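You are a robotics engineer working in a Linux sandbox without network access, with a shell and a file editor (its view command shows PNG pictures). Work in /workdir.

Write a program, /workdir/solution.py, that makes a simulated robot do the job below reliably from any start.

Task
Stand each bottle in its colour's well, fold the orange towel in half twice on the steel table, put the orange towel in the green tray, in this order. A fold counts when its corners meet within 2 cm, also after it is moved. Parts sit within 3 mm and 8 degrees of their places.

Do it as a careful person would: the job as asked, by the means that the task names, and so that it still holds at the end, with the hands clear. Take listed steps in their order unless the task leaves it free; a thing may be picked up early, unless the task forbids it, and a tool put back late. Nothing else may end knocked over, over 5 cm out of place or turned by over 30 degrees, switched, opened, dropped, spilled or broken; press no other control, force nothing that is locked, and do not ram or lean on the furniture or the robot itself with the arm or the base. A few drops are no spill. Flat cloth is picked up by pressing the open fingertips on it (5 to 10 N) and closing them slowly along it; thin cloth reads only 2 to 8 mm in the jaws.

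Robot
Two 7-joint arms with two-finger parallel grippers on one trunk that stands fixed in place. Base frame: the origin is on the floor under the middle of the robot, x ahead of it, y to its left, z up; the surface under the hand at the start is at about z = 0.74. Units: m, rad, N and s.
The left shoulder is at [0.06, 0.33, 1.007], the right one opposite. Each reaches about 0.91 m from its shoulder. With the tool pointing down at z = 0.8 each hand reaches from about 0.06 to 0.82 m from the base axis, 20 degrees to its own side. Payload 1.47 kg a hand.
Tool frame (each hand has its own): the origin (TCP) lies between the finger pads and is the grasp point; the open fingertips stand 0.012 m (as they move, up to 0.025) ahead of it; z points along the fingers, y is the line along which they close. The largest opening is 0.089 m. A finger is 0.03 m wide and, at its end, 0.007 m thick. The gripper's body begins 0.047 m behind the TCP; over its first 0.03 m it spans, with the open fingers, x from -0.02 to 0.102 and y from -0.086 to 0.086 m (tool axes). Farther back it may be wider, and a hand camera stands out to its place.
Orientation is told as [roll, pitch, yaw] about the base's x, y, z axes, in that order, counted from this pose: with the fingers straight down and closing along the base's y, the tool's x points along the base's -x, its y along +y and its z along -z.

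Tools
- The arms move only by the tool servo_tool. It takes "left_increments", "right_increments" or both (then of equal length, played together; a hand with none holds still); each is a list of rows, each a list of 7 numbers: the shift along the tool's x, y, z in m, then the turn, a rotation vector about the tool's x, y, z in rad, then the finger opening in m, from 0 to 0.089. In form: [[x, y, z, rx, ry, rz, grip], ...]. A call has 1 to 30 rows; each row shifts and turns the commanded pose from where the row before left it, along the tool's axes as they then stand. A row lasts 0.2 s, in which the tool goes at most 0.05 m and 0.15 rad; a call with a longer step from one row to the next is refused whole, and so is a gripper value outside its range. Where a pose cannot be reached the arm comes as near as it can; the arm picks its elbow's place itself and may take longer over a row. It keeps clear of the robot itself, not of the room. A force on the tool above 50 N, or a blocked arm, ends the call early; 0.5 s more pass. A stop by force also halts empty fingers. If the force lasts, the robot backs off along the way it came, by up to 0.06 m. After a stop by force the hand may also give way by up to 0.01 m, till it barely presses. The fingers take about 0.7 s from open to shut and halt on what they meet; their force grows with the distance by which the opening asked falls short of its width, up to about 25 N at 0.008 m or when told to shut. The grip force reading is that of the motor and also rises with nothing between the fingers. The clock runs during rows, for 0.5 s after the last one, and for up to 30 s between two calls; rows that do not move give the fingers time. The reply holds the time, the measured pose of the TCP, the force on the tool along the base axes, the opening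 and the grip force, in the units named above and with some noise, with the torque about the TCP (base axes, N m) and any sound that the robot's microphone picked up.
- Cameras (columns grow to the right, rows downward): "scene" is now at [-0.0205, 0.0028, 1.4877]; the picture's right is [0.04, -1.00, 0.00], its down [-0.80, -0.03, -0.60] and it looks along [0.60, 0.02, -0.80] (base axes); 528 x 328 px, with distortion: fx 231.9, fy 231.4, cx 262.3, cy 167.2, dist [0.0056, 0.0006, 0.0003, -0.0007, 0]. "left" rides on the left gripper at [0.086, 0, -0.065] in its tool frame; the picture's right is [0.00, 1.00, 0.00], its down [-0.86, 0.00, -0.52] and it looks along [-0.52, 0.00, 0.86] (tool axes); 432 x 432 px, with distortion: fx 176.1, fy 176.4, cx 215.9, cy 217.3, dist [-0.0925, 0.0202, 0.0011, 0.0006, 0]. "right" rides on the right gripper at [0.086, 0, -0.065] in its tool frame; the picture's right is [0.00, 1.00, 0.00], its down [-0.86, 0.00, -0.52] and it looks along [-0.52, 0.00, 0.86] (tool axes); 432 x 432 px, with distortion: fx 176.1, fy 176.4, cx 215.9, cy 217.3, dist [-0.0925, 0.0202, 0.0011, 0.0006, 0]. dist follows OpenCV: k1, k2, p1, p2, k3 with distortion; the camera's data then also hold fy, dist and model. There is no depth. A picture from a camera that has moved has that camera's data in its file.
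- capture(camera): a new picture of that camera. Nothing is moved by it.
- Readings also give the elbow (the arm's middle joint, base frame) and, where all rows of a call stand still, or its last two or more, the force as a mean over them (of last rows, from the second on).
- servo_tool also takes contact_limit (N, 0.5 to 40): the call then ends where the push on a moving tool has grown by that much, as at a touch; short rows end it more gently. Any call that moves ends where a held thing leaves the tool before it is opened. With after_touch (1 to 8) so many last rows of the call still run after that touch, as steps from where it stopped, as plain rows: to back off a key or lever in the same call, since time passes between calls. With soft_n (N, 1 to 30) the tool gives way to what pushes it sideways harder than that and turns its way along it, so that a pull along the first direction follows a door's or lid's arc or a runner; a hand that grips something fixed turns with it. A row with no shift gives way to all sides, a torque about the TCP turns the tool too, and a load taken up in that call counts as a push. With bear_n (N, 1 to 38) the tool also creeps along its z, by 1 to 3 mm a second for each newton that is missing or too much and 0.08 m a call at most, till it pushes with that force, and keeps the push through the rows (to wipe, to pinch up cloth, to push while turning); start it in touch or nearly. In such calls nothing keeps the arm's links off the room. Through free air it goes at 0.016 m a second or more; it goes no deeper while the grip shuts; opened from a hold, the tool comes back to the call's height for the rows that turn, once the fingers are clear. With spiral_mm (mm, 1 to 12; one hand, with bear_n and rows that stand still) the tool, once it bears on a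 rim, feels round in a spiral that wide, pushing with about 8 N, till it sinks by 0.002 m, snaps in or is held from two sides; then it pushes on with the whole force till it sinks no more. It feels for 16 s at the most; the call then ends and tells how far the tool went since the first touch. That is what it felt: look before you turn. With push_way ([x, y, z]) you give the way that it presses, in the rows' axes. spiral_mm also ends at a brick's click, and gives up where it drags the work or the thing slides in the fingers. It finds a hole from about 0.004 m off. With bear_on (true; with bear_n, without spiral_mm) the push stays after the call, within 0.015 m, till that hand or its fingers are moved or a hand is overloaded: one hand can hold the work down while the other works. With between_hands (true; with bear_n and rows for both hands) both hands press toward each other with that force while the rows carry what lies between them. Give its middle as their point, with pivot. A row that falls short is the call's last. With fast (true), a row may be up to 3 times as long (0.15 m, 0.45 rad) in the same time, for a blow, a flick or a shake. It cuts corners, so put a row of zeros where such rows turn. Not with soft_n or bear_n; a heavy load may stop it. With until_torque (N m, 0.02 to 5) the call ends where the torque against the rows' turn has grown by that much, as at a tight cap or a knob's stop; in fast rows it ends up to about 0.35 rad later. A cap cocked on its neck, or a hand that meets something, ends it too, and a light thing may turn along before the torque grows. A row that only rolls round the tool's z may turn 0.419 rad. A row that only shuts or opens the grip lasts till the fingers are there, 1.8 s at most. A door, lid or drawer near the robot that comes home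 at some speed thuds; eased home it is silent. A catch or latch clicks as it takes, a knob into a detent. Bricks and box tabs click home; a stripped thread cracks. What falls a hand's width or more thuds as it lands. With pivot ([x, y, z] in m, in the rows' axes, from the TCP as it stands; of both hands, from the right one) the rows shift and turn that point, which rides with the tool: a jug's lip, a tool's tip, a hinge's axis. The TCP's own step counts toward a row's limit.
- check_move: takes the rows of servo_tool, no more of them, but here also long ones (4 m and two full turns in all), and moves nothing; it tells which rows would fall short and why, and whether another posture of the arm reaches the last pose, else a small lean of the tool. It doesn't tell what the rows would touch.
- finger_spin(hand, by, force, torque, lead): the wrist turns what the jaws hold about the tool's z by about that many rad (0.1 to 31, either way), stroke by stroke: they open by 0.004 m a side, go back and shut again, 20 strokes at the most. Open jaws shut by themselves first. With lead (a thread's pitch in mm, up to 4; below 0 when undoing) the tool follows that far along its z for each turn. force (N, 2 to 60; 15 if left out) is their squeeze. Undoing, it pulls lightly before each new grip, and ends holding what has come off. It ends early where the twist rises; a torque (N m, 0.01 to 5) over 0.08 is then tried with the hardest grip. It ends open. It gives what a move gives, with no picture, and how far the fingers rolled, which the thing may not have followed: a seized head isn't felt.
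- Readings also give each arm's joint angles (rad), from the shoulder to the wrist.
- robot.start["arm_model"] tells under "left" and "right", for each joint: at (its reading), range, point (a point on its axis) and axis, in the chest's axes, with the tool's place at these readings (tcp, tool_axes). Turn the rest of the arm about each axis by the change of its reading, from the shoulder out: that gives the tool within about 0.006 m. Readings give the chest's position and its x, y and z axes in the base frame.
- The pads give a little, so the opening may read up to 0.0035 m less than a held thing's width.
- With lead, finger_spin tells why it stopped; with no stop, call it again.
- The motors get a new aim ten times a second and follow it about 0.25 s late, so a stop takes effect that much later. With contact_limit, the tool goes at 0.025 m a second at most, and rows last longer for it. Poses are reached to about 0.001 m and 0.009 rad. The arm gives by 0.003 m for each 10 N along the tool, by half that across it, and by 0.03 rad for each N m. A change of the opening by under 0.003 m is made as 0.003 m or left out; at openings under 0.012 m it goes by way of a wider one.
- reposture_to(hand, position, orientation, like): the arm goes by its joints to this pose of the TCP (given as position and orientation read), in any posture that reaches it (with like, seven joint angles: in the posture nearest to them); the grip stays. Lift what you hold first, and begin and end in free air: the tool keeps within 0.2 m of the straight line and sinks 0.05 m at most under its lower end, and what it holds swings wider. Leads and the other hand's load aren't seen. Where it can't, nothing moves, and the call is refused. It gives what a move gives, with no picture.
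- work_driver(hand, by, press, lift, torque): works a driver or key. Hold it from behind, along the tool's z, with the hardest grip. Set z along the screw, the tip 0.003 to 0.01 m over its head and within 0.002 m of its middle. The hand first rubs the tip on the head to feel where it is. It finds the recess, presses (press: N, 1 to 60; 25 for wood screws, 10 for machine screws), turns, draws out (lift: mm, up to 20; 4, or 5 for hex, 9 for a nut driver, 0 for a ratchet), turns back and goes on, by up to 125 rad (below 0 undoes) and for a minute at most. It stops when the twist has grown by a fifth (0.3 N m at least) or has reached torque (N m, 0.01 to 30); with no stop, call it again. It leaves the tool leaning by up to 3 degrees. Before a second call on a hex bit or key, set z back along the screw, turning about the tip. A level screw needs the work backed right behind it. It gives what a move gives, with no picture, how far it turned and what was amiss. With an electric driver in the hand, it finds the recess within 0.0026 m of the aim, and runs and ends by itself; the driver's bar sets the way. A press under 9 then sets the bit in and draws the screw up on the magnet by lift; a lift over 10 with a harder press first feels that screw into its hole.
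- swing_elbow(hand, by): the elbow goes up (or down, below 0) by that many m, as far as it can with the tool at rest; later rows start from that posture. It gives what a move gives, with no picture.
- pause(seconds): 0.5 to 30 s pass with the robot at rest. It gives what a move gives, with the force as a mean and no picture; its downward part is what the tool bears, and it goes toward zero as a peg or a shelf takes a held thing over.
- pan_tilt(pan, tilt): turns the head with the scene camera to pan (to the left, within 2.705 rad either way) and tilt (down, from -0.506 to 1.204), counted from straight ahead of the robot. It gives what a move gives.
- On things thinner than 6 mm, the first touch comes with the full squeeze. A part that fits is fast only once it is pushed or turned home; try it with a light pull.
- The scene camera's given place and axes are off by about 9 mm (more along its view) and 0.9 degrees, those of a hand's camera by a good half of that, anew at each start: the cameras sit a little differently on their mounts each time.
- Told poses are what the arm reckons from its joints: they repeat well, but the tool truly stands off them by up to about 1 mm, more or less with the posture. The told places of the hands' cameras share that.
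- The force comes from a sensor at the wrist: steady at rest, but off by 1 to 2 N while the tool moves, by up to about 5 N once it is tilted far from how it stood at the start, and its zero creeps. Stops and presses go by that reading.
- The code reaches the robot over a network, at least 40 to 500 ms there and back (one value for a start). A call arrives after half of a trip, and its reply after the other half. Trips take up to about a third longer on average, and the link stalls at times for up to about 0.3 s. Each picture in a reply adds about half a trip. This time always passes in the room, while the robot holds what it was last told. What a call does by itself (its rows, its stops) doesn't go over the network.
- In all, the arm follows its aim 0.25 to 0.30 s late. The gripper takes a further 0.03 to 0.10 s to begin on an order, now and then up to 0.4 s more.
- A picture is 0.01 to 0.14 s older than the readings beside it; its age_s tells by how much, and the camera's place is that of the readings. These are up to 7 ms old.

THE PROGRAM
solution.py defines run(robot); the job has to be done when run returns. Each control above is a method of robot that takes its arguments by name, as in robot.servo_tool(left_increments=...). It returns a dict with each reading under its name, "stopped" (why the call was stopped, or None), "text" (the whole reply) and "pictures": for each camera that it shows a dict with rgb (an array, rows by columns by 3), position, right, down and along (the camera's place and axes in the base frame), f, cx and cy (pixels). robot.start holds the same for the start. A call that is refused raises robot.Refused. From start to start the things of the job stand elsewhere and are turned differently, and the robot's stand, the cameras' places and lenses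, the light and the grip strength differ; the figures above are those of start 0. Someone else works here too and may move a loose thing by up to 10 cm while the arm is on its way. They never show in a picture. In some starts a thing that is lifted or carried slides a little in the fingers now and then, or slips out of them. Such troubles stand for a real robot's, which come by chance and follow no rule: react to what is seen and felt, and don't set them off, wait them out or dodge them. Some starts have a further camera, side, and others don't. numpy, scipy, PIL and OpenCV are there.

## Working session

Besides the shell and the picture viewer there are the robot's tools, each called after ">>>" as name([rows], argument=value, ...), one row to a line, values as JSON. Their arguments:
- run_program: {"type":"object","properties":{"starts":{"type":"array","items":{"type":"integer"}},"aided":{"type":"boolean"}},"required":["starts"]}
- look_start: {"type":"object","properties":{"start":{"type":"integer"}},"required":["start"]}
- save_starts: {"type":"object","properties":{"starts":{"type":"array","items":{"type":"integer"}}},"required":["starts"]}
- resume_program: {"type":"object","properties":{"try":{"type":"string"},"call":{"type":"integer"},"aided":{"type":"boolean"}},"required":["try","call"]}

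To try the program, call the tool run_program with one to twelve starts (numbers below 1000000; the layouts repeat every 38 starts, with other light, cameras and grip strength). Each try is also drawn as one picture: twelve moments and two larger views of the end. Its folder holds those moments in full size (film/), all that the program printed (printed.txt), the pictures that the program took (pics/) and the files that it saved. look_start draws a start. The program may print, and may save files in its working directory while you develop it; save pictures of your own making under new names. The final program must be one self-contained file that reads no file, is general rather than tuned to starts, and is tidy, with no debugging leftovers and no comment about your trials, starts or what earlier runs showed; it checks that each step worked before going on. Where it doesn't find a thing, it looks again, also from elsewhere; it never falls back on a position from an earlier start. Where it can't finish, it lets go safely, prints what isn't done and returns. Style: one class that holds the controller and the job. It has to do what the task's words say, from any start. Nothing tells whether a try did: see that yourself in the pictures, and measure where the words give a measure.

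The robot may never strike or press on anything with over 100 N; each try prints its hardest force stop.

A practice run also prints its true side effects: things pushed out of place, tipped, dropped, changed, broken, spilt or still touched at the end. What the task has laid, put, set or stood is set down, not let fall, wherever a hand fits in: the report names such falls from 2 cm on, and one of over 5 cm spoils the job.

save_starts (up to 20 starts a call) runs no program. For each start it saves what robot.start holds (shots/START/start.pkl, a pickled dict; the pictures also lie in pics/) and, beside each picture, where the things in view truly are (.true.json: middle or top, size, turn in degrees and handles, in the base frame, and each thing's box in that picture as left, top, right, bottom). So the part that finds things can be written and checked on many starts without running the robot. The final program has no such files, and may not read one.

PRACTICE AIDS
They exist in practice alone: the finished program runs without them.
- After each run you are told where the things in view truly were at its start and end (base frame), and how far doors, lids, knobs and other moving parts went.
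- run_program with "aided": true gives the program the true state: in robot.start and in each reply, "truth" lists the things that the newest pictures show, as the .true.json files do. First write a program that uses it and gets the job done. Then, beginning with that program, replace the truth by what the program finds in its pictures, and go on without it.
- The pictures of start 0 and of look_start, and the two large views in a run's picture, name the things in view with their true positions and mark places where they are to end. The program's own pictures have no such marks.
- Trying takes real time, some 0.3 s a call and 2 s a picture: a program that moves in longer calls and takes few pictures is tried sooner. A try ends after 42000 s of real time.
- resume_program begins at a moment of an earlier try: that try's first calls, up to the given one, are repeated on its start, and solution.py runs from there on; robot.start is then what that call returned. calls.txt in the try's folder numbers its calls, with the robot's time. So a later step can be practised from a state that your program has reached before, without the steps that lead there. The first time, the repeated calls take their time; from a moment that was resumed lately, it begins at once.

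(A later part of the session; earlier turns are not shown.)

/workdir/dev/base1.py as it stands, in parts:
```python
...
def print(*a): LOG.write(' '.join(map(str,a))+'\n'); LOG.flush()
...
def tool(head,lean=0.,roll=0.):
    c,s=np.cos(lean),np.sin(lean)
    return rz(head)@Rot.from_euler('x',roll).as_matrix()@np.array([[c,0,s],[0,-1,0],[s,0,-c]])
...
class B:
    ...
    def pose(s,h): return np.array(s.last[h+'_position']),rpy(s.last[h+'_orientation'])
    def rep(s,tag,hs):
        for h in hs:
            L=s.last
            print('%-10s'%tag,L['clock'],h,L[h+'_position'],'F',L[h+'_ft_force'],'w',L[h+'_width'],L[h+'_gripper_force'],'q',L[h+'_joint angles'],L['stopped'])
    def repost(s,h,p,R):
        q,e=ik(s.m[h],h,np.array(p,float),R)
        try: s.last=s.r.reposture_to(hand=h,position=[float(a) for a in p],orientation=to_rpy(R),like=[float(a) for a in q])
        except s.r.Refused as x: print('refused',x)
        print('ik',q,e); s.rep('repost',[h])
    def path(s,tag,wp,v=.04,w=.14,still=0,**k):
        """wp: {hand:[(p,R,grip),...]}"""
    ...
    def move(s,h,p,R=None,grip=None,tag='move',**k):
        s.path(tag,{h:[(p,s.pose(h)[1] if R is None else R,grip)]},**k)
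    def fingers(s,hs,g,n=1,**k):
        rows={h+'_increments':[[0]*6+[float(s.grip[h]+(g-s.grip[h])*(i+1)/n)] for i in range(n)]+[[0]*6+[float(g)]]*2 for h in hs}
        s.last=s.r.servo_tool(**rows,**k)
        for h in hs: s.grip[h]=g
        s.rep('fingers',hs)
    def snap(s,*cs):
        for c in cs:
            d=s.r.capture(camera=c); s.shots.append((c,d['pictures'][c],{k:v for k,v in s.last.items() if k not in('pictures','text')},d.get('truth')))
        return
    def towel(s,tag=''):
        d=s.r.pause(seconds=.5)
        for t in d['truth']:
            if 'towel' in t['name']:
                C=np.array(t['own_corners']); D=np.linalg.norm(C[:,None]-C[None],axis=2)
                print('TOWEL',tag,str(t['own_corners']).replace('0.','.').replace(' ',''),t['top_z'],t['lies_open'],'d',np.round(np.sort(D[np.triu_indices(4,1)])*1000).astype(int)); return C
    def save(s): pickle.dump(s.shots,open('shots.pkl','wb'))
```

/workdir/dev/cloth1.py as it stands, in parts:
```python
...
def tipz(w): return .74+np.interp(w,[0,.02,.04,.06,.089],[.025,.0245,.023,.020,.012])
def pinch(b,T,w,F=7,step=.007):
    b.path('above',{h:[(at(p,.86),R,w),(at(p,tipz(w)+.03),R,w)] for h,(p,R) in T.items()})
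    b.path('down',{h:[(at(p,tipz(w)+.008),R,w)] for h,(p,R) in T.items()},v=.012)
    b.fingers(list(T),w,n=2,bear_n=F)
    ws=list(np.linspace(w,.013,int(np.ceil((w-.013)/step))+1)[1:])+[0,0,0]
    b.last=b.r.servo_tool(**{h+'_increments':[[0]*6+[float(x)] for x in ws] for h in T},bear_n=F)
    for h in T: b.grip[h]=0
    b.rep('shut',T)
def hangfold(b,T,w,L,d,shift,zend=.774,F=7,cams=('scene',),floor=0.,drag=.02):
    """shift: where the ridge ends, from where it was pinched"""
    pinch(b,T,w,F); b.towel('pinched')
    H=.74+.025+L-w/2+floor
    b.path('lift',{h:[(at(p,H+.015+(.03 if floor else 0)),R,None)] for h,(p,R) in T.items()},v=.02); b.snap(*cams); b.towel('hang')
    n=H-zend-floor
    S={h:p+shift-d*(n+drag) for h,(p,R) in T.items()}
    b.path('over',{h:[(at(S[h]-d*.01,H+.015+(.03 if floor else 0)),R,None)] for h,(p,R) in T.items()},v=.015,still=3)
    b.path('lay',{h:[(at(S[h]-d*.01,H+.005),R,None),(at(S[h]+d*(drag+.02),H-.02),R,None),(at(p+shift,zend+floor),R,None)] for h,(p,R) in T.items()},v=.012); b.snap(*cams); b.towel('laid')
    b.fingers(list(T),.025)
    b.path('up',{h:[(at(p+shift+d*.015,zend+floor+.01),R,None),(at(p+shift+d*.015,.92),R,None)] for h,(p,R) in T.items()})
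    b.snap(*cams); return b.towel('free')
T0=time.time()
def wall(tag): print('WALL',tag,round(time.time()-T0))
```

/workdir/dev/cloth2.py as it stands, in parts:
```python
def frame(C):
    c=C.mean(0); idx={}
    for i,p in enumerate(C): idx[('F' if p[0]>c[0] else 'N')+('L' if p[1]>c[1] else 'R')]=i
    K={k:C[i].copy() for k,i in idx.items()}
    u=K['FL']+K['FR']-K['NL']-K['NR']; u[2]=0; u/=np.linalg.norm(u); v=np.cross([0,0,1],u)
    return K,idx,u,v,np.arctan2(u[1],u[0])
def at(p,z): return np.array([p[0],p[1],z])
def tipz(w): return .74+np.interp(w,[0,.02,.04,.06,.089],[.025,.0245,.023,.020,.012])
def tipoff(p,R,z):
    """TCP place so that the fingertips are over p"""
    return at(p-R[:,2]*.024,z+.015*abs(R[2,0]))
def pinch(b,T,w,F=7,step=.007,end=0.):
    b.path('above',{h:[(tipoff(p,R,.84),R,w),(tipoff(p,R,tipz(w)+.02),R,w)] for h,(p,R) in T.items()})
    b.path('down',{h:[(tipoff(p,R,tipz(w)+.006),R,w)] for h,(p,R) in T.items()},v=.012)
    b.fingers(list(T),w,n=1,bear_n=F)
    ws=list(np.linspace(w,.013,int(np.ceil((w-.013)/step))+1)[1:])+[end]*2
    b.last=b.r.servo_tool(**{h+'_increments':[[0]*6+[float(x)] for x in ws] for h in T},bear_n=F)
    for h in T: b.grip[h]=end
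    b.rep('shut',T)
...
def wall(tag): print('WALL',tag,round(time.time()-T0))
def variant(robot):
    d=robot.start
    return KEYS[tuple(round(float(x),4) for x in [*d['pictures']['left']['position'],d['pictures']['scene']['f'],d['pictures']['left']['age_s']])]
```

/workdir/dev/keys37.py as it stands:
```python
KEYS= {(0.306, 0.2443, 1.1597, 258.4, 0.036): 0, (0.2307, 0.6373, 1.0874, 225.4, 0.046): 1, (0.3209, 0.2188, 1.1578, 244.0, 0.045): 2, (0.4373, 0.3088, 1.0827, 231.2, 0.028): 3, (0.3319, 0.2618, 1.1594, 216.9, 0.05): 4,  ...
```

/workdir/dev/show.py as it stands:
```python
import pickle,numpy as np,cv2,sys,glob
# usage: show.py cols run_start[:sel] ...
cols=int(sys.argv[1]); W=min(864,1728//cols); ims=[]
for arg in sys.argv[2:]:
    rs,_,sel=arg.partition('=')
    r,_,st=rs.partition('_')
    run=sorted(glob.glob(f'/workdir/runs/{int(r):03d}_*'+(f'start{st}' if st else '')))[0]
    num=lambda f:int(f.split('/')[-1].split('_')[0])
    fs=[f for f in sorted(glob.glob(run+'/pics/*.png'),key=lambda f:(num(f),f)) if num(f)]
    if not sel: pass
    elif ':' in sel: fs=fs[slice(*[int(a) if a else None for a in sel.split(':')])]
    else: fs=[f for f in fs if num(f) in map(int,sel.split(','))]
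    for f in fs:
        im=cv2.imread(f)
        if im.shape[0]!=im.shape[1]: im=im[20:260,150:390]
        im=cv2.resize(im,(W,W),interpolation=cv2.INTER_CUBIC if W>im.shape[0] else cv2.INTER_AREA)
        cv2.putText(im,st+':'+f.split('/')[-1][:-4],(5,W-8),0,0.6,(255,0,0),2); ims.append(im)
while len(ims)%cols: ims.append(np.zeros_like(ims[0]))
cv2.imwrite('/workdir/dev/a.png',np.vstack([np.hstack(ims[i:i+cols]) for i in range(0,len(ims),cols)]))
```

```bash
cd /workdir; cat > dev/brief.py <<'E'
import sys,re,glob
run=int(sys.argv[1])
for d in sorted(glob.glob(f'/workdir/runs/{run:03d}_*'),key=lambda d:int(d.split('start')[-1])):
    out=[d.split('start')[-1]]
    for l in open(d+'/log.txt'):
        l=l.strip()
        if l.startswith('variant'): out.append(l[8:]+'\n   ')
        elif l.startswith('TOWEL'):
            t=l.split()
            if len(t)>5 and t[1][0]!='[':
                D=list(map(int,re.findall(r'\d+',l.split(' d ')[1])))
                out.append(f'{t[1]}:'+(f'{D[0]},{D[1]}' if t[1][-1]=='1' or t[1]=='pinched2' else ','.join(map(str,D)))+(f'(z{t[3][2:]})' if 'free' in t[1] else '')+('\n   ' if t[1] in('free2',) else ''))
        elif l.startswith('shut'):
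            m=re.search(r' w (\S+) (\S+)',l); out.append(f'[{float(m[1])*1000:.1f}@{float(m[2]):.0f}]')
        elif l.startswith('WALL end'): out.append(l[5:])
        elif ' q ' in l and not l.endswith('None'): out.append('!'+l.split()[0]+':'+l.split('] ')[-1][:25])
    print(' '.join(out))
E
python3 dev/brief.py 10
```

```text
37 0 A 2 0.047 7 0 0.02 low
    [2.7@7] [2.4@28] pinched1:237,239 hang1:8,13 free1:5,7(z758) [7.2@12] [4.4@5] pinched2:6,8 hang2:9,12,13,23,31,33 free2:6,9,13,26,33,34(z773)
    [0.0@22] pinched3:6,9,13,26,33,34 carry:6,9,13,26,33,34 free3:6,9,13,26,33,34(z773) end 962
75 1 A 2 0.055 10 0 0.02 hang
    [2.7@6] [2.7@7] pinched1:238,239 hang1:10,12 free1:6,8(z758) [6.1@12] [6.1@8] pinched2:6,8 hang2:4,6,6,14,14,16 free2:5,6,11,14,18,24(z77)
    [7.1@11] pinched3:5,6,10,13,18,22 carry:8,11,13,16,17,17 free3:7,9,13,15,16,17(z765) end 1127
113 2 A 2 0.089 7 0 0.02 low
    [2.9@6] [2.9@6] pinched1:238,238 hang1:9,12 free1:6,8(z758) [5.1@26] [4.5@26] pinched2:9,13 hang2:9,30,32,33,52,54 free2:9,35,44,45,54,61(z782)
    [0.0@21] pinched3:9,35,44,45,54,61 carry:9,35,44,45,54,61 free3:9,35,44,45,54,61(z782) end 841
151 3 A 2 0.047 10 0.003 0.02 mid
    [3.3@2] [2.3@23] pinched1:238,238 hang1:8,12 free1:5,9(z758) [5.3@4] [4.3@5] pinched2:7,8 !lift:stopped in row 9 (left ha !lift:stopped in row 9 (left ha hang2:22,51,65,96,101,149 free2:23,72,82,85,104,112(z789)
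    [0.0@18] pinched3:23,72,82,85,104,112 carry:23,72,82,85,104,112 free3:23,72,82,85,104,112(z789) end 664
189 4 A 1 0.047 7 0 0 low
    [2.8@5] [2.8@12] pinched1:238,238 hang1:8,12 free1:5,7(z758) [3.6@6] pinched2:6,13 hang2:5,10,29,29,32,33 free2:12,17,23,23,27,44(z778)
    [4.1@28] pinched3:6,11,15,23,29,35 carry:4,5,7,19,23,23 free3:4,6,6,7,7,10(z772) end 1177
227 5 B 2 0.047 7 0 0.02 low
    [3.3@4] [2.3@27] pinched1:280,280 hang1:9,10 free1:3,5(z758) [3.6@4] [6.3@10] pinched2:7,10 hang2:22,113,113,114,133,187 free2:27,92,93,129,156,159(z788)
    [5.3@5] pinched3:27,102,105,121,148,159 carry:28,31,48,163,166,190 free3:32,87,106,137,215,222(z794) end 1218
265 6 B 2 0.047 10 0 0.04 side
    [2.8@6] [2.8@7] pinched1:280,281 hang1:8,11 free1:3,6(z758) [4.0@8] [2.8@4] pinched2:4,7 hang2:13,13,17,31,43,44 free2:5,8,38,42,43,47(z771)
    [10.9@26] pinched3:7,7,37,42,43,48 carry:5,9,76,78,81,82 free3:5,34,88,90,99,100(z777) end 960
303 7 B 2 0.055 7 0 0.04 mid
    [2.8@8] [2.5@28] pinched1:280,280 hang1:8,8 free1:4,7(z758) [3.6@4] [8.1@26] pinched2:4,9 hang2:22,77,78,81,100,116 free2:53,65,105,115,117,146(z774)
    [5.9@5] pinched3:42,70,102,107,112,141 carry:40,56,91,108,110,157 free3:26,81,151,172,205,229(z802) end 1297
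341 8 B 2 0.089 7 0 0.04 side
    [2.9@7] [2.9@10] pinched1:280,280 hang1:8,8 free1:2,7(z758) [4.8@26] [5.9@18] pinched2:5,6 hang2:5,8,10,20,23,30 free2:3,11,11,12,14,23(z766)
    [3.3@26] pinched3:4,11,11,11,13,22 carry:9,22,50,54,69,74 free3:8,32,90,94,117,122(z782) end 1250
379 9 B 2 0.047 5 0.003 0.02 side
    [2.8@5] [2.8@6] pinched1:280,281 hang1:9,10 free1:3,5(z758) [2.8@8] [4.8@7] pinched2:6,10 hang2:16,123,126,182,197,236 free2:43,106,125,203,223,235(z795)
    [3.6@28] pinched3:45,90,118,196,225,228 carry:29,96,107,170,197,219 free3:29,76,90,192,205,214(z794) end 1044
417 10 B 2 0.04 10 0 0.03 hang
    [3.5@4] [3.2@4] pinched1:280,280 hang1:8,11 free1:3,6(z758) [3.2@4] [4.5@7] pinched2:4,12 hang2:56,102,112,141,193,196 free2:54,69,107,194,200,252(z787)
    [4.5@8] pinched3:55,73,112,191,193,246 carry:55,89,120,141,167,180 free3:55,120,131,146,226,228(z792) end 1190
455 11 B 2 0.07 10 0 0.02 low
    [3.2@3] [3.2@3] pinched1:280,280 hang1:7,10 free1:2,7(z758) [5.6@4] [8.8@15] pinched2:7,8 hang2:12,13,24,35,43,54 free2:9,13,17,23,28,36(z77)
    [13.2@22] pinched3:7,17,17,20,22,28 carry:4,6,8,40,40,41 free3:9,16,19,24,40,43(z784) end 1042
```

```bash
cd /workdir; python3 dev/show.py 6 10_75=2: 10_189=2: ; for s in 37 75 189; do grep -E "TOWEL|shut" runs/010_start$s/log.txt | sed 's/ q \[.*\]//' | cut -c1-150 | tail -n +6; echo; done
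```

```text
TOWEL free1 [[.551,-.278,.741],[.556,-.273,.742],[.572,.149,.743],[.571,.144,.741]] 0.758 0.53 d [  5   7 417 422 422 428]
shut       65.0 left [0.4466, -0.0629, 0.768] F [0.4, 0.6, 7.4] w 0.0072 11.8 None
shut       65.0 right [0.5459, -0.0624, 0.7682] F [-1.1, 0.4, 6.3] w 0.0044 4.8 None
TOWEL pinched2 [[.562,-.25,.741],[.564,-.243,.743],[.556,.13,.742],[.551,.127,.741]] 0.763 0.46 d [  6   8 370 373 377 380]
TOWEL hang2 [[.551,-.062,.764],[.547,-.084,.771],[.545,-.051,.767],[.541,-.056,.76]] 0.975 0.08 d [ 9 12 13 23 31 33]
TOWEL free2 [[.555,.023,.741],[.544,-.001,.741],[.551,.031,.744],[.546,.033,.742]] 0.773 0.28 d [ 6  9 13 26 33 34]
shut       101.4 right [0.5177, -0.1745, 0.881] F [21.7, -8.0, 5.1] w 0.0 21.7 None
TOWEL pinched3 [[.555,.023,.741],[.544,-.001,.741],[.551,.031,.744],[.546,.033,.742]] 0.773 0.28 d [ 6  9 13 26 33 34]
TOWEL carry [[.555,.023,.741],[.544,-.001,.741],[.551,.031,.744],[.546,.033,.742]] 0.773 0.28 d [ 6  9 13 26 33 34]
TOWEL free3 [[.555,.023,.741],[.544,-.001,.741],[.551,.031,.744],[.546,.033,.742]] 0.773 0.28 d [ 6  9 13 26 33 34]

TOWEL free1 [[.552,-.278,.741],[.558,-.273,.742],[.57,.15,.743],[.569,.144,.741]] 0.758 0.53 d [  6   8 417 422 423 428]
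shut       51.1 left [0.4467, -0.0637, 0.7678] F [0.5, 0.5, 10.3] w 0.0061 11.7 None
shut       51.1 right [0.5468, -0.0626, 0.7682] F [0.1, 0.0, 9.8] w 0.0061 8.1 None
TOWEL pinched2 [[.552,-.256,.741],[.555,-.249,.742],[.548,.131,.743],[.548,.125,.741]] 0.766 0.47 d [  6   8 374 380 381 387]
TOWEL hang2 [[.538,-.063,.756],[.54,-.075,.762],[.537,-.059,.761],[.54,-.061,.761]] 0.976 0.07 d [ 4  6  6 14 14 16]
TOWEL free2 [[.531,.023,.742],[.53,.009,.741],[.536,.032,.745],[.533,.027,.744]] 0.77 0.28 d [ 5  6 11 14 18 24]
shut       84.7 right [0.4934, -0.1627, 0.7685] F [-0.5, -0.2, 6.2] w 0.0071 11.4 None
TOWEL pinched3 [[.541,.002,.742],[.54,-.011,.741],[.547,.01,.745],[.543,.006,.744]] 0.777 0.24 d [ 5  6 10 13 18 22]
TOWEL carry [[.447,-.375,.804],[.45,-.379,.81],[.434,-.381,.813],[.445,-.388,.814]] 1.021 0.05 d [ 8 11 13 16 17 17]
TOWEL free3 [[.528,-.39,.747],[.54,-.395,.745],[.525,-.396,.749],[.526,-.405,.748]] 0.765 0.28 d [ 7  9 13 15 16 17]

TOWEL free1 [[.55,-.279,.741],[.555,-.274,.742],[.572,.148,.743],[.572,.143,.741]] 0.758 0.53 d [  5   7 417 422 423 428]
shut       65.0 right [0.5009, -0.0632, 0.7667] F [-1.0, -0.4, 7.2] w 0.0036 6.2 None
TOWEL pinched2 [[.549,-.255,.741],[.555,-.244,.742],[.58,.122,.743],[.58,.116,.741]] 0.786 0.46 d [  6  13 361 367 372 378]
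TOWEL hang2 [[.567,-.105,.774],[.565,-.105,.784],[.59,-.084,.783],[.588,-.088,.785]] 0.991 0.08 d [ 5 10 29 29 32 33]
TOWEL free2 [[.576,-.008,.741],[.575,-.031,.741],[.59,.01,.742],[.588,-.007,.741]] 0.778 0.29 d [12 17 23 23 27 44]
shut       95.3 right [0.4926, -0.1643, 0.7677] F [-0.1, -0.8, 7.2] w 0.0041 27.9 None
TOWEL pinched3 [[.578,-.02,.741],[.577,-.043,.741],[.59,-.011,.743],[.589,-.017,.741]] 0.785 0.24 d [ 6 11 15 23 29 35]
TOWEL carry [[.379,-.379,.741],[.402,-.383,.741],[.381,-.375,.743],[.385,-.375,.742]] 0.832 0.23 d [ 4  5  7 19 23 23]
TOWEL free3 [[.533,-.385,.747],[.539,-.387,.745],[.538,-.382,.749],[.542,-.381,.748]] 0.772 0.27 d [ 4  6  6  7  7 10]
```

View /workdir/dev/a.png

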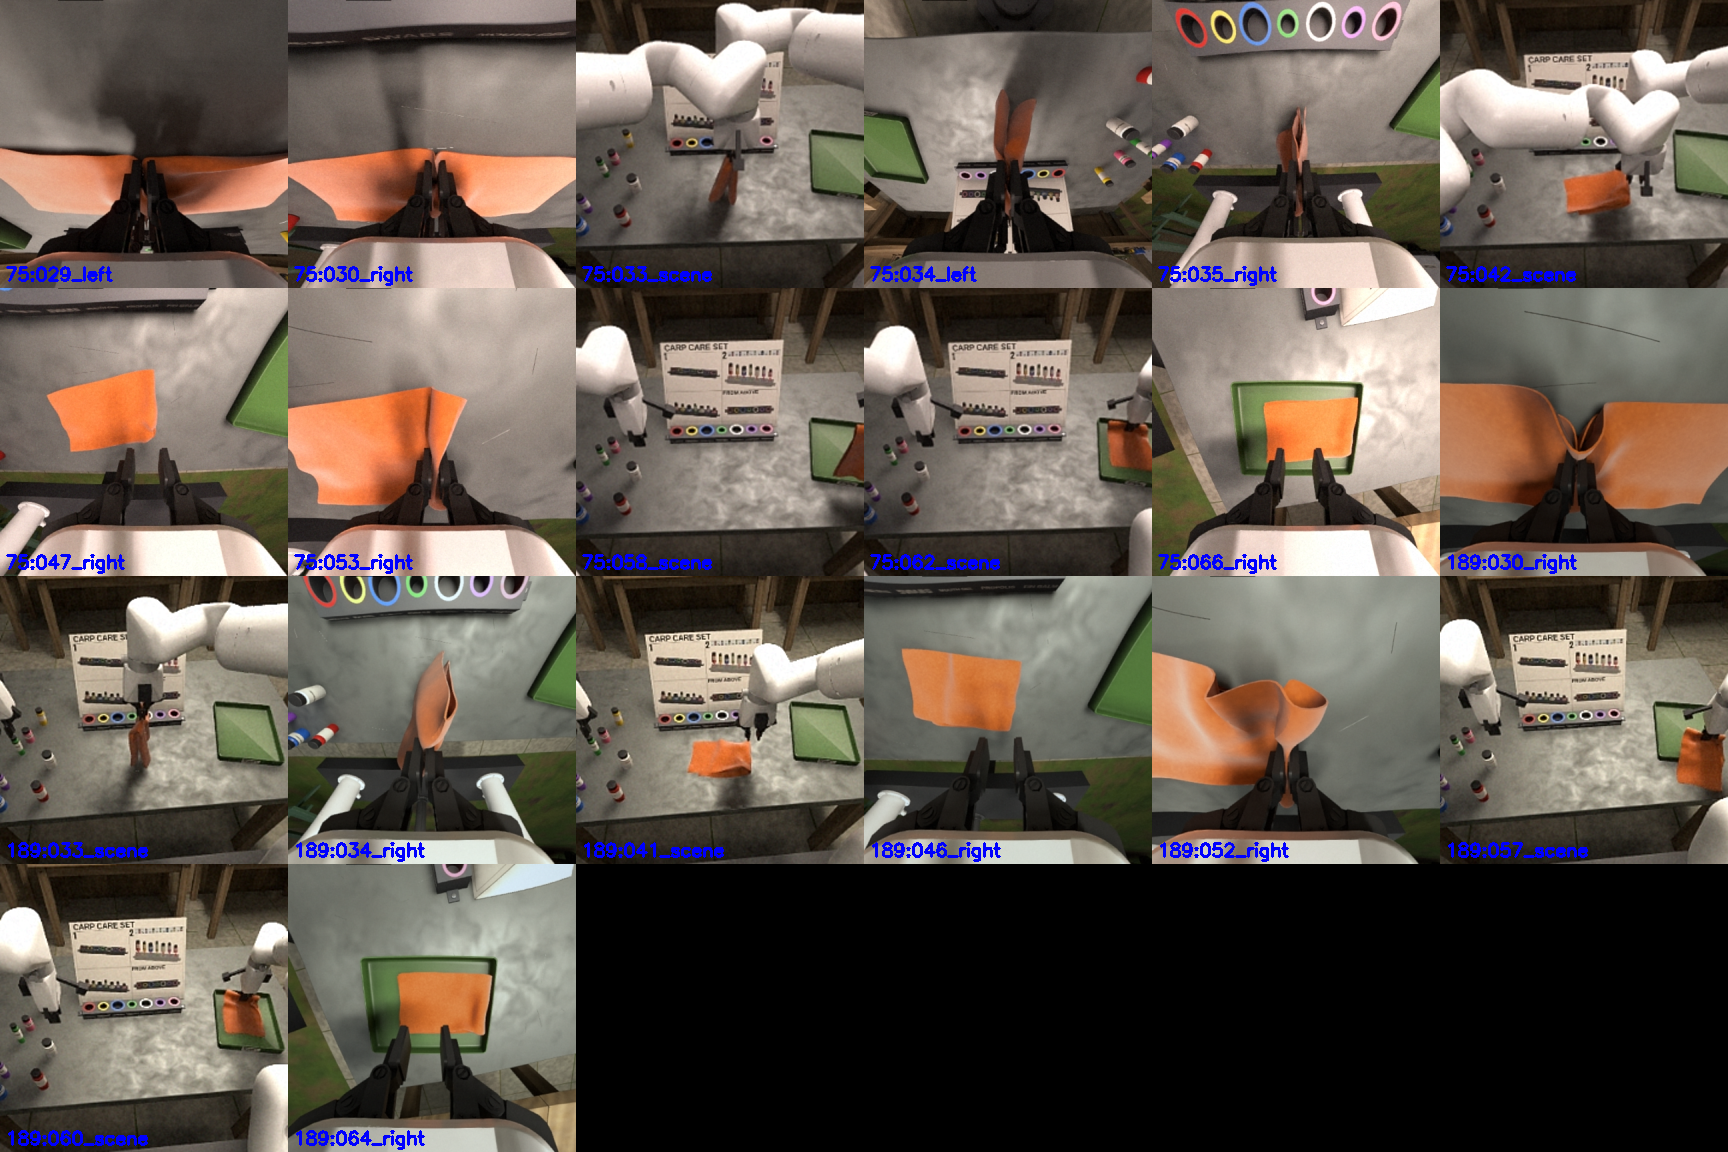

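```bash
cd /workdir; grep -v TOWEL runs/010_start37/log.txt | tail -n 32 | cut -c1-170; echo; grep -v TOWEL runs/010_start75/log.txt | tail -n 16 | head -8| cut -c1-170
```

```text
mid        51.1 right [0.5647, -0.0648, 0.9006] F [-0.2, -0.1, 0.0] w 0.0244 0.0 q [0.375, 0.504, 0.105, 1.531, 0.017, 1.244, 0.482] None
above      53.6 left [0.4444, -0.0627, 0.7838] F [0.4, -0.2, 0.3] w 0.0467 0.0 q [0.625, 0.483, 0.202, 1.993, -0.323, 0.609, -2.103] None
above      53.6 right [0.5454, -0.0632, 0.7832] F [-0.2, -0.1, 0.0] w 0.0464 0.1 q [0.396, 0.586, 0.101, 1.768, 0.002, 0.892, 0.506] None
down       54.9 left [0.4432, -0.061, 0.7691] F [0.2, 0.0, 0.3] w 0.0467 0.0 q [0.62, 0.513, 0.201, 1.997, -0.33, 0.585, -2.108] None
down       54.9 right [0.5457, -0.0641, 0.7705] F [0.1, -0.2, 0.3] w 0.0464 0.1 q [0.394, 0.611, 0.099, 1.772, 0.0, 0.864, 0.504] None
fingers    56.5 left [0.4452, -0.0622, 0.7664] F [-0.3, 0.6, 6.0] w 0.0467 0.5 q [0.62, 0.524, 0.199, 1.99, -0.335, 0.576, -2.107] None
fingers    56.5 right [0.546, -0.0633, 0.7664] F [-1.8, -0.8, 8.1] w 0.0467 1.7 q [0.398, 0.616, 0.098, 1.775, -0.002, 0.848, 0.508] None
shut       65.0 left [0.4466, -0.0629, 0.768] F [0.4, 0.6, 7.4] w 0.0072 11.8 q [0.616, 0.524, 0.202, 1.984, -0.333, 0.581, -2.108] None
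shut       65.0 right [0.5459, -0.0624, 0.7682] F [-1.1, 0.4, 6.3] w 0.0044 4.8 q [0.398, 0.62, 0.099, 1.763, -0.002, 0.866, 0.503] None
lift       70.4 left [0.4447, -0.0612, 0.9818] F [0.5, 0.2, -0.4] w 0.0072 11.6 q [0.538, 0.199, 0.316, 1.784, -0.166, 1.093, -2.246] None
lift       70.4 right [0.5446, -0.0636, 0.982] F [-0.4, -0.4, -0.4] w 0.004 2.7 q [0.387, 0.365, 0.113, 1.508, 0.019, 1.375, 0.52] None
over       76.2 left [0.4501, 0.0532, 0.9871] F [0.2, 0.0, 0.0] w 0.0072 11.2 q [0.408, -0.056, 0.236, 2.068, -0.072, 1.035, -2.485] None
over       76.2 right [0.5481, 0.0532, 0.9877] F [-0.1, -0.4, -0.2] w 0.004 3.0 q [0.545, 0.648, 0.154, 1.066, -0.01, 1.525, 0.693] None
lay        82.3 left [0.443, -0.164, 0.7766] F [0.7, -0.4, 1.4] w 0.0072 12.0 q [0.75, 0.717, 0.225, 1.621, -0.347, 0.766, -2.011] None
lay        82.3 right [0.544, -0.1633, 0.777] F [-0.8, -0.1, 1.1] w 0.004 2.6 q [0.258, 0.489, 0.066, 1.948, 0.01, 0.822, 0.333] None
fingers    84.4 left [0.443, -0.1644, 0.7766] F [-0.1, -0.2, 0.3] w 0.0252 0.0 q [0.75, 0.719, 0.225, 1.618, -0.347, 0.768, -2.011] None
fingers    84.4 right [0.5442, -0.1641, 0.7762] F [-0.4, -0.2, -0.1] w 0.0252 0.1 q [0.257, 0.49, 0.065, 1.95, 0.009, 0.819, 0.332] None
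up         86.2 left [0.4434, -0.1766, 0.8785] F [0.4, 0.3, -0.5] w 0.0252 0.0 q [0.742, 0.604, 0.276, 1.499, -0.298, 1.005, -2.044] None
up         86.2 right [0.5428, -0.1774, 0.879] F [-0.2, -0.4, -0.6] w 0.0252 0.1 q [0.232, 0.298, 0.066, 1.901, 0.019, 1.056, 0.307] None
WALL fold2 836
move       89.3 left [0.4447, -0.1713, 0.8806] F [0.2, 0.2, -0.1] w 0.0252 0.2 q [0.737, 0.59, 0.272, 1.515, -0.293, 1.002, -2.025] None
move       92.5 right [0.5181, -0.1757, 0.892] F [22.1, -8.6, -5.3] w 0.0252 0.1 q [-0.878, 1.335, 1.765, 1.929, -1.197, 1.681, 1.117] None
above      94.7 right [0.5178, -0.1758, 0.8918] F [21.7, -7.8, -4.8] w 0.0552 0.0 q [-0.88, 1.337, 1.765, 1.929, -1.196, 1.681, 1.114] None
down       95.9 right [0.5178, -0.1757, 0.8918] F [21.8, -7.8, -4.6] w 0.0552 0.0 q [-0.88, 1.337, 1.765, 1.929, -1.196, 1.681, 1.114] None
fingers    97.5 right [0.518, -0.1742, 0.8839] F [21.1, -7.7, 2.6] w 0.0552 0.1 q [-0.867, 1.377, 1.768, 1.929, -1.227, 1.7, 1.124] None
shut       101.4 right [0.5177, -0.1745, 0.881] F [21.7, -8.0, 5.1] w 0.0 21.7 q [-0.86, 1.419, 1.785, 1.93, -1.26, 1.733, 1.14] None
carry      105.7 right [0.5159, -0.18, 0.8827] F [19.7, 5.6, 7.1] w 0.0 22.1 q [-0.864, 1.424, 1.796, 1.936, -1.269, 1.759, 1.072] None
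lay        114.0 right [0.6899, -0.4856, 0.786] F [0.2, 0.0, 0.5] w 0.0 22.2 q [-1.019, 1.595, 1.658, 1.365, -1.632, 1.604, -1.045] None
fingers    116.6 right [0.6898, -0.4855, 0.7865] F [0.1, -0.2, 0.0] w 0.03 0.1 q [-1.021, 1.593, 1.658, 1.368, -1.632, 1.604, -1.045] None
move       118.3 right [0.685, -0.4896, 0.92] F [0.0, 0.0, 0.2] w 0.03 0.1 q [-0.918, 1.393, 1.789, 1.164, -1.487, 1.84, -1.084] None
move       120.1 right [0.5872, -0.4689, 0.9308] F [-0.6, -0.8, 0.4] w 0.03 0.2 q [-1.321, 1.59, 1.963, 1.667, -1.297, 1.794, -0.937] None
WALL end 962

fingers    65.2 right [0.5454, -0.1628, 0.7752] F [0.1, -0.3, -0.1] w 0.0252 0.2 q [0.251, 0.492, 0.07, 1.95, 0.016, 0.81, 0.325] None
up         66.6 left [0.4438, -0.1779, 0.8796] F [-0.1, 0.1, -1.1] w 0.0248 0.1 q [0.735, 0.609, 0.284, 1.491, -0.298, 1.007, -2.053] None
up         66.6 right [0.5437, -0.178, 0.881] F [-0.3, 0.1, -0.5] w 0.0252 0.1 q [0.23, 0.304, 0.066, 1.888, 0.019, 1.07, 0.305] None
WALL fold2 681
move       71.5 left [0.4978, 0.1864, 0.9517] F [-0.3, 0.0, -0.3] w 0.0248 0.0 q [-0.447, -0.021, 0.757, 2.105, 0.021, 1.047, -1.264] None
move       72.5 right [0.492, -0.1623, 0.8989] F [0.1, -0.5, -0.6] w 0.0252 0.1 q [0.279, 0.063, 0.093, 2.173, -0.01, 0.908, 0.401] None
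above      74.0 right [0.4927, -0.1618, 0.7817] F [0.0, 0.0, -0.2] w 0.0552 0.0 q [0.283, 0.293, 0.086, 2.269, -0.04, 0.578, 0.428] None
down       75.0 right [0.4917, -0.163, 0.7668] F [-0.3, -0.3, 0.1] w 0.0552 0.2 q [0.283, 0.328, 0.084, 2.276, -0.047, 0.534, 0.422] None
```

View /workdir/runs/010_start37/film.png

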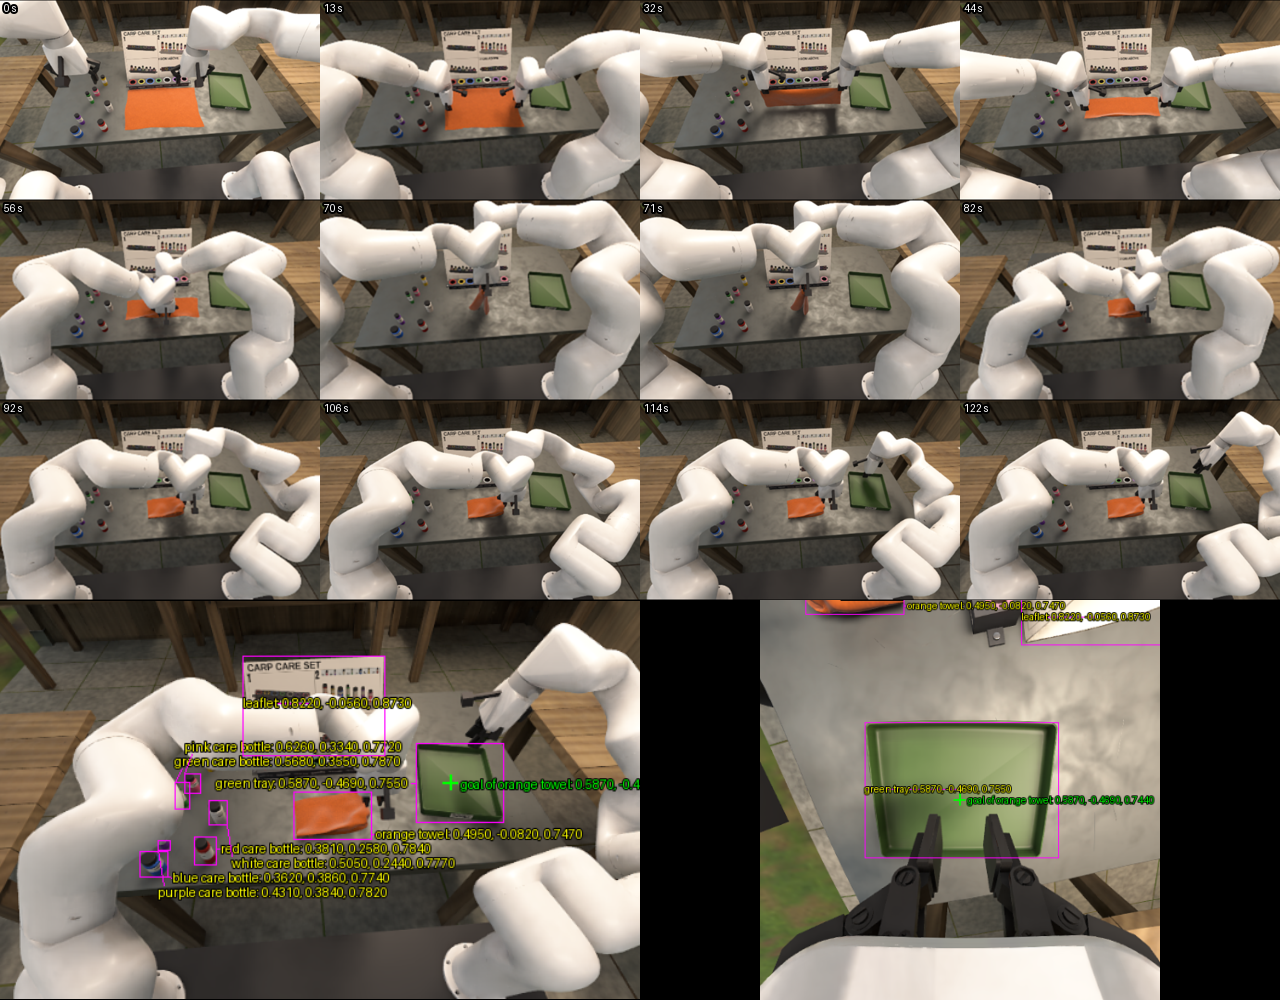

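```bash
cd /workdir; python3 - <<'E'
s=open('dev/cloth2.py').read()
a=s.index('def pinch'); b=s.index('T0=time')
s=s[:a]+'''RS=[0]
def pinch(b,T,w,F=7,step=.007):
    b.path('above',{h:[(tipoff(p,R,.84),R,w),(tipoff(p,R,tipz(w)+.02),R,w),(tipoff(p,R,tipz(w)+.012),R,w),(tipoff(p,R,tipz(w)+.005),R,w)] for h,(p,R) in T.items()})
    b.fingers(list(T),w,n=1,bear_n=F)
    last=.02 if RS[0]==1 else .013
    ws=list(np.linspace(w,last,int(np.ceil((w-last)/step))+1)[1:])+[0]
    b.last=b.r.servo_tool(**{h+'_increments':[[0]*6+[float(x)] for x in ws] for h in T},bear_n=F)
    for h in T: b.grip[h]=0
    b.rep('shut',T)
    weak=[h for h in T if b.last[h+'_gripper_force']<12]
    if RS[0]==2 and weak:
        b.last=b.r.servo_tool(**{h+'_increments':[[0]*6+[.009],[0]*7] for h in weak})
        b.rep('shut',T)
def rolled(R,d,r):
    return Rot.from_rotvec(np.cross([0,0,1],d)*r).as_matrix()@R
def hangfold(b,T,w,L,d,shift,F=7,zend=.774,cams=(),high=.02,tag='',drag=.02,tail=0.,roll=0.):
    pinch(b,T,w,F); b.snap(*cams); b.towel('pinched'+tag)
    H=.747+L
    P={h:b.pose(h)[0] for h in T}
    n=H-zend
    S={h:P[h]+shift-d*(n+drag+tail) for h in T}
    b.path('lift',{h:[(at(P[h],H+high),R,None)] for h,(p,R) in T.items()},v=.025); b.snap(*cams); b.towel('hang'+tag)
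    b.path('over',{h:[(at(S[h]-d*.015,H+high),R,None)] for h,(p,R) in T.items()},v=.025,still=2)
    Q={h:rolled(R,d,roll) for h,(p,R) in T.items()}
    b.path('lay',{h:[(at(S[h]-d*.015,H+.003),R,None),(at(S[h]+d*(drag+.02),H-.02),R,None),(at(P[h]+shift-d*tail,zend),Q[h],None),(at(P[h]+shift,zend),Q[h],None)] for h,(p,R) in T.items()},v=.02)
    if tail: b.towel('laid'+tag)
    b.fingers(list(T),.025)
    b.path('up',{h:[(at(P[h]+shift+d*.015,zend+.01),Q[h],None),(at(P[h]+shift+d*.015,.88),R,None)] for h,(p,R) in T.items()})
    return b.towel('free'+tag)
'''+s[b:]
open('dev/cloth2.py','w').write(s)
E
cat > dev/exp.py <<'E'
def run(robot):
    b=B(robot); var=variant(robot); rng=np.random.default_rng(var); J=lambda: np.r_[rng.uniform(-.003,.003,2),0]
    V=[(1,.055,10,0,0,0,'low'),(1,.055,10,.02,1,.5,'hang'),(1,.05,13,0,2,.5,'low'),(1,.065,10,.02,2,0,'hang'),(1,.089,10,.01,1,0,'low'),(1,.05,10,.03,0,.5,'low'),
       (2,.055,10,.02,0,0,'low'),(2,.055,10,.02,1,.5,'hang'),(2,.055,13,.025,2,.5,'low'),(2,.062,10,.02,2,0,'hang'),(2,.07,10,.025,1,0,'low'),(2,.05,10,.025,0,.5,'hang')][var]
    hands,w2,F2,inset,RS[0],roll,carry=V
    print('variant',var,*V)
    C=b.towel(); c=C.mean(0); K,idx,u,v,a=frame(C)
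    tray=[t for t in robot.start['truth'] if t['name']=='tray'][0]
    b.repost('right',[.45,-.3,1.0],tool(0)); b.repost('left',[.45,.25,1.0],tool(0))
    T={'left':((K['NL']+K['FL'])/2-v*.02+J(),tool(a-np.pi/2)),'right':((K['NR']+K['FR'])/2+v*.02+J(),tool(a+np.pi/2))}
    C=hangfold(b,T,.047,.14,-u,-u*.07,tag='1',tail=.02*(var%2)); wall('fold1')
    e=C.mean(0); p=e-u*.068+J(); a+=rng.uniform(-.02,.02)
    if hands==2:
        b.path('mid',{'left':[(at(p+v*.2-u*.08,.93),tool(a-np.pi+.3,-.15),None),(at(p-u*.07,.9),tool(a-np.pi,-.15),None)],'right':[(at(p-v*.2+u*.07,.93),tool(a,-.15),None),(at(p+u*.07,.9),tool(a,-.15),None)]})
        T={'left':(p-u*(.068-inset),tool(a-np.pi,-.15)),'right':(p+u*(.068-inset),tool(a,-.15))}
    else:
        b.path('mid',{'left':[([.45,.3,1.0],tool(-1),None)],'right':[(at(p,.9),tool(a),None)]}); T={'right':(p+u*inset,tool(a))}
    C=hangfold(b,T,w2,.21,-v,-v*.12,F=F2,cams=['right'],zend=.774,tag='2',high=.03,tail=.08,roll=roll); wall('fold2')
    sp=p-v*(.12-.012*roll); d=-v; L=.21; R=tool(a)
    if hands==2:
        b.path('part',{'left':[(at(sp-u*.09,.9),T['left'][1],None),(at(sp-u*.09+v*.2,.93),T['left'][1],None),(at(sp+v*.4,.95),tool(-np.pi/2),None)],'right':[(at(sp+u*.07,.9),T['right'][1],None)]*3})
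    b.move('right',at(sp+v*.06,.9),tool(a,.2)); b.snap('right')
    pinch(b,{'right':(sp,R)},.055,F=F2); b.snap('right'); b.towel('pinched3')
    ty=np.radians(tray['yaw']+90); tu=np.array([np.cos(ty),np.sin(ty),0]); tu*=np.sign(tu[0]); tv=np.cross([0,0,1],tu); tc=np.array(tray['top'])
    hd=lambda d:np.arctan2(d[1],d[0])+np.pi/2
    z={'low':.83,'hang':.747+L+.06}[carry]
    E=tc+tu*.10; d2=tu; R2=tool(hd(tu))
    pts=[(at(sp+d*.02,z),R),(at(tc-tu*.2+tv*.12,z),tool(-.3)),(at(tc-tu*.21-tv*.05,z),tool(.2)),(at(tc-tu*.07-tv*.06,z),R2)]
    n=z-.783
    if carry=='hang': pts=[(at(sp-d*.1,z),R),(at(E-d2*(n+.06),z),R2),(at(E-d2*(n+.02),z-.06),R2),(at(E-d2*.04,.80),R2)]; k=2
    else: pts+=[(at(E-d2*.03,z),R2)]; k=4
    b.path('carry',{'right':[(p,Q,None) for p,Q in pts[:k]]},v=.025,w=.12); b.towel('carry')
    b.path('lay',{'right':[(p,Q,None) for p,Q in pts[k:]]+[(at(E,.781),R2,None)]},v=.02,w=.1)
    b.fingers(['right'],.03)
    b.move('right',at(E,.92),R2); b.move('right',at(tc,.93),tool(hd(d2),.3)); b.snap('right'); b.towel('free3'); wall('end')
    b.save()
E
cat dev/base1.py dev/cloth2.py dev/keys37.py dev/exp.py > solution.py; python3 - <<'E'
import numpy as np
from scipy.spatial.transform import Rotation as Rot
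d=np.array([0,-1,0.]); print(Rot.from_rotvec(np.cross([0,0,1],d)*.5).apply([0,0,-1]))
E
```

```text
[ 0.          0.47942554 -0.87758256]
```

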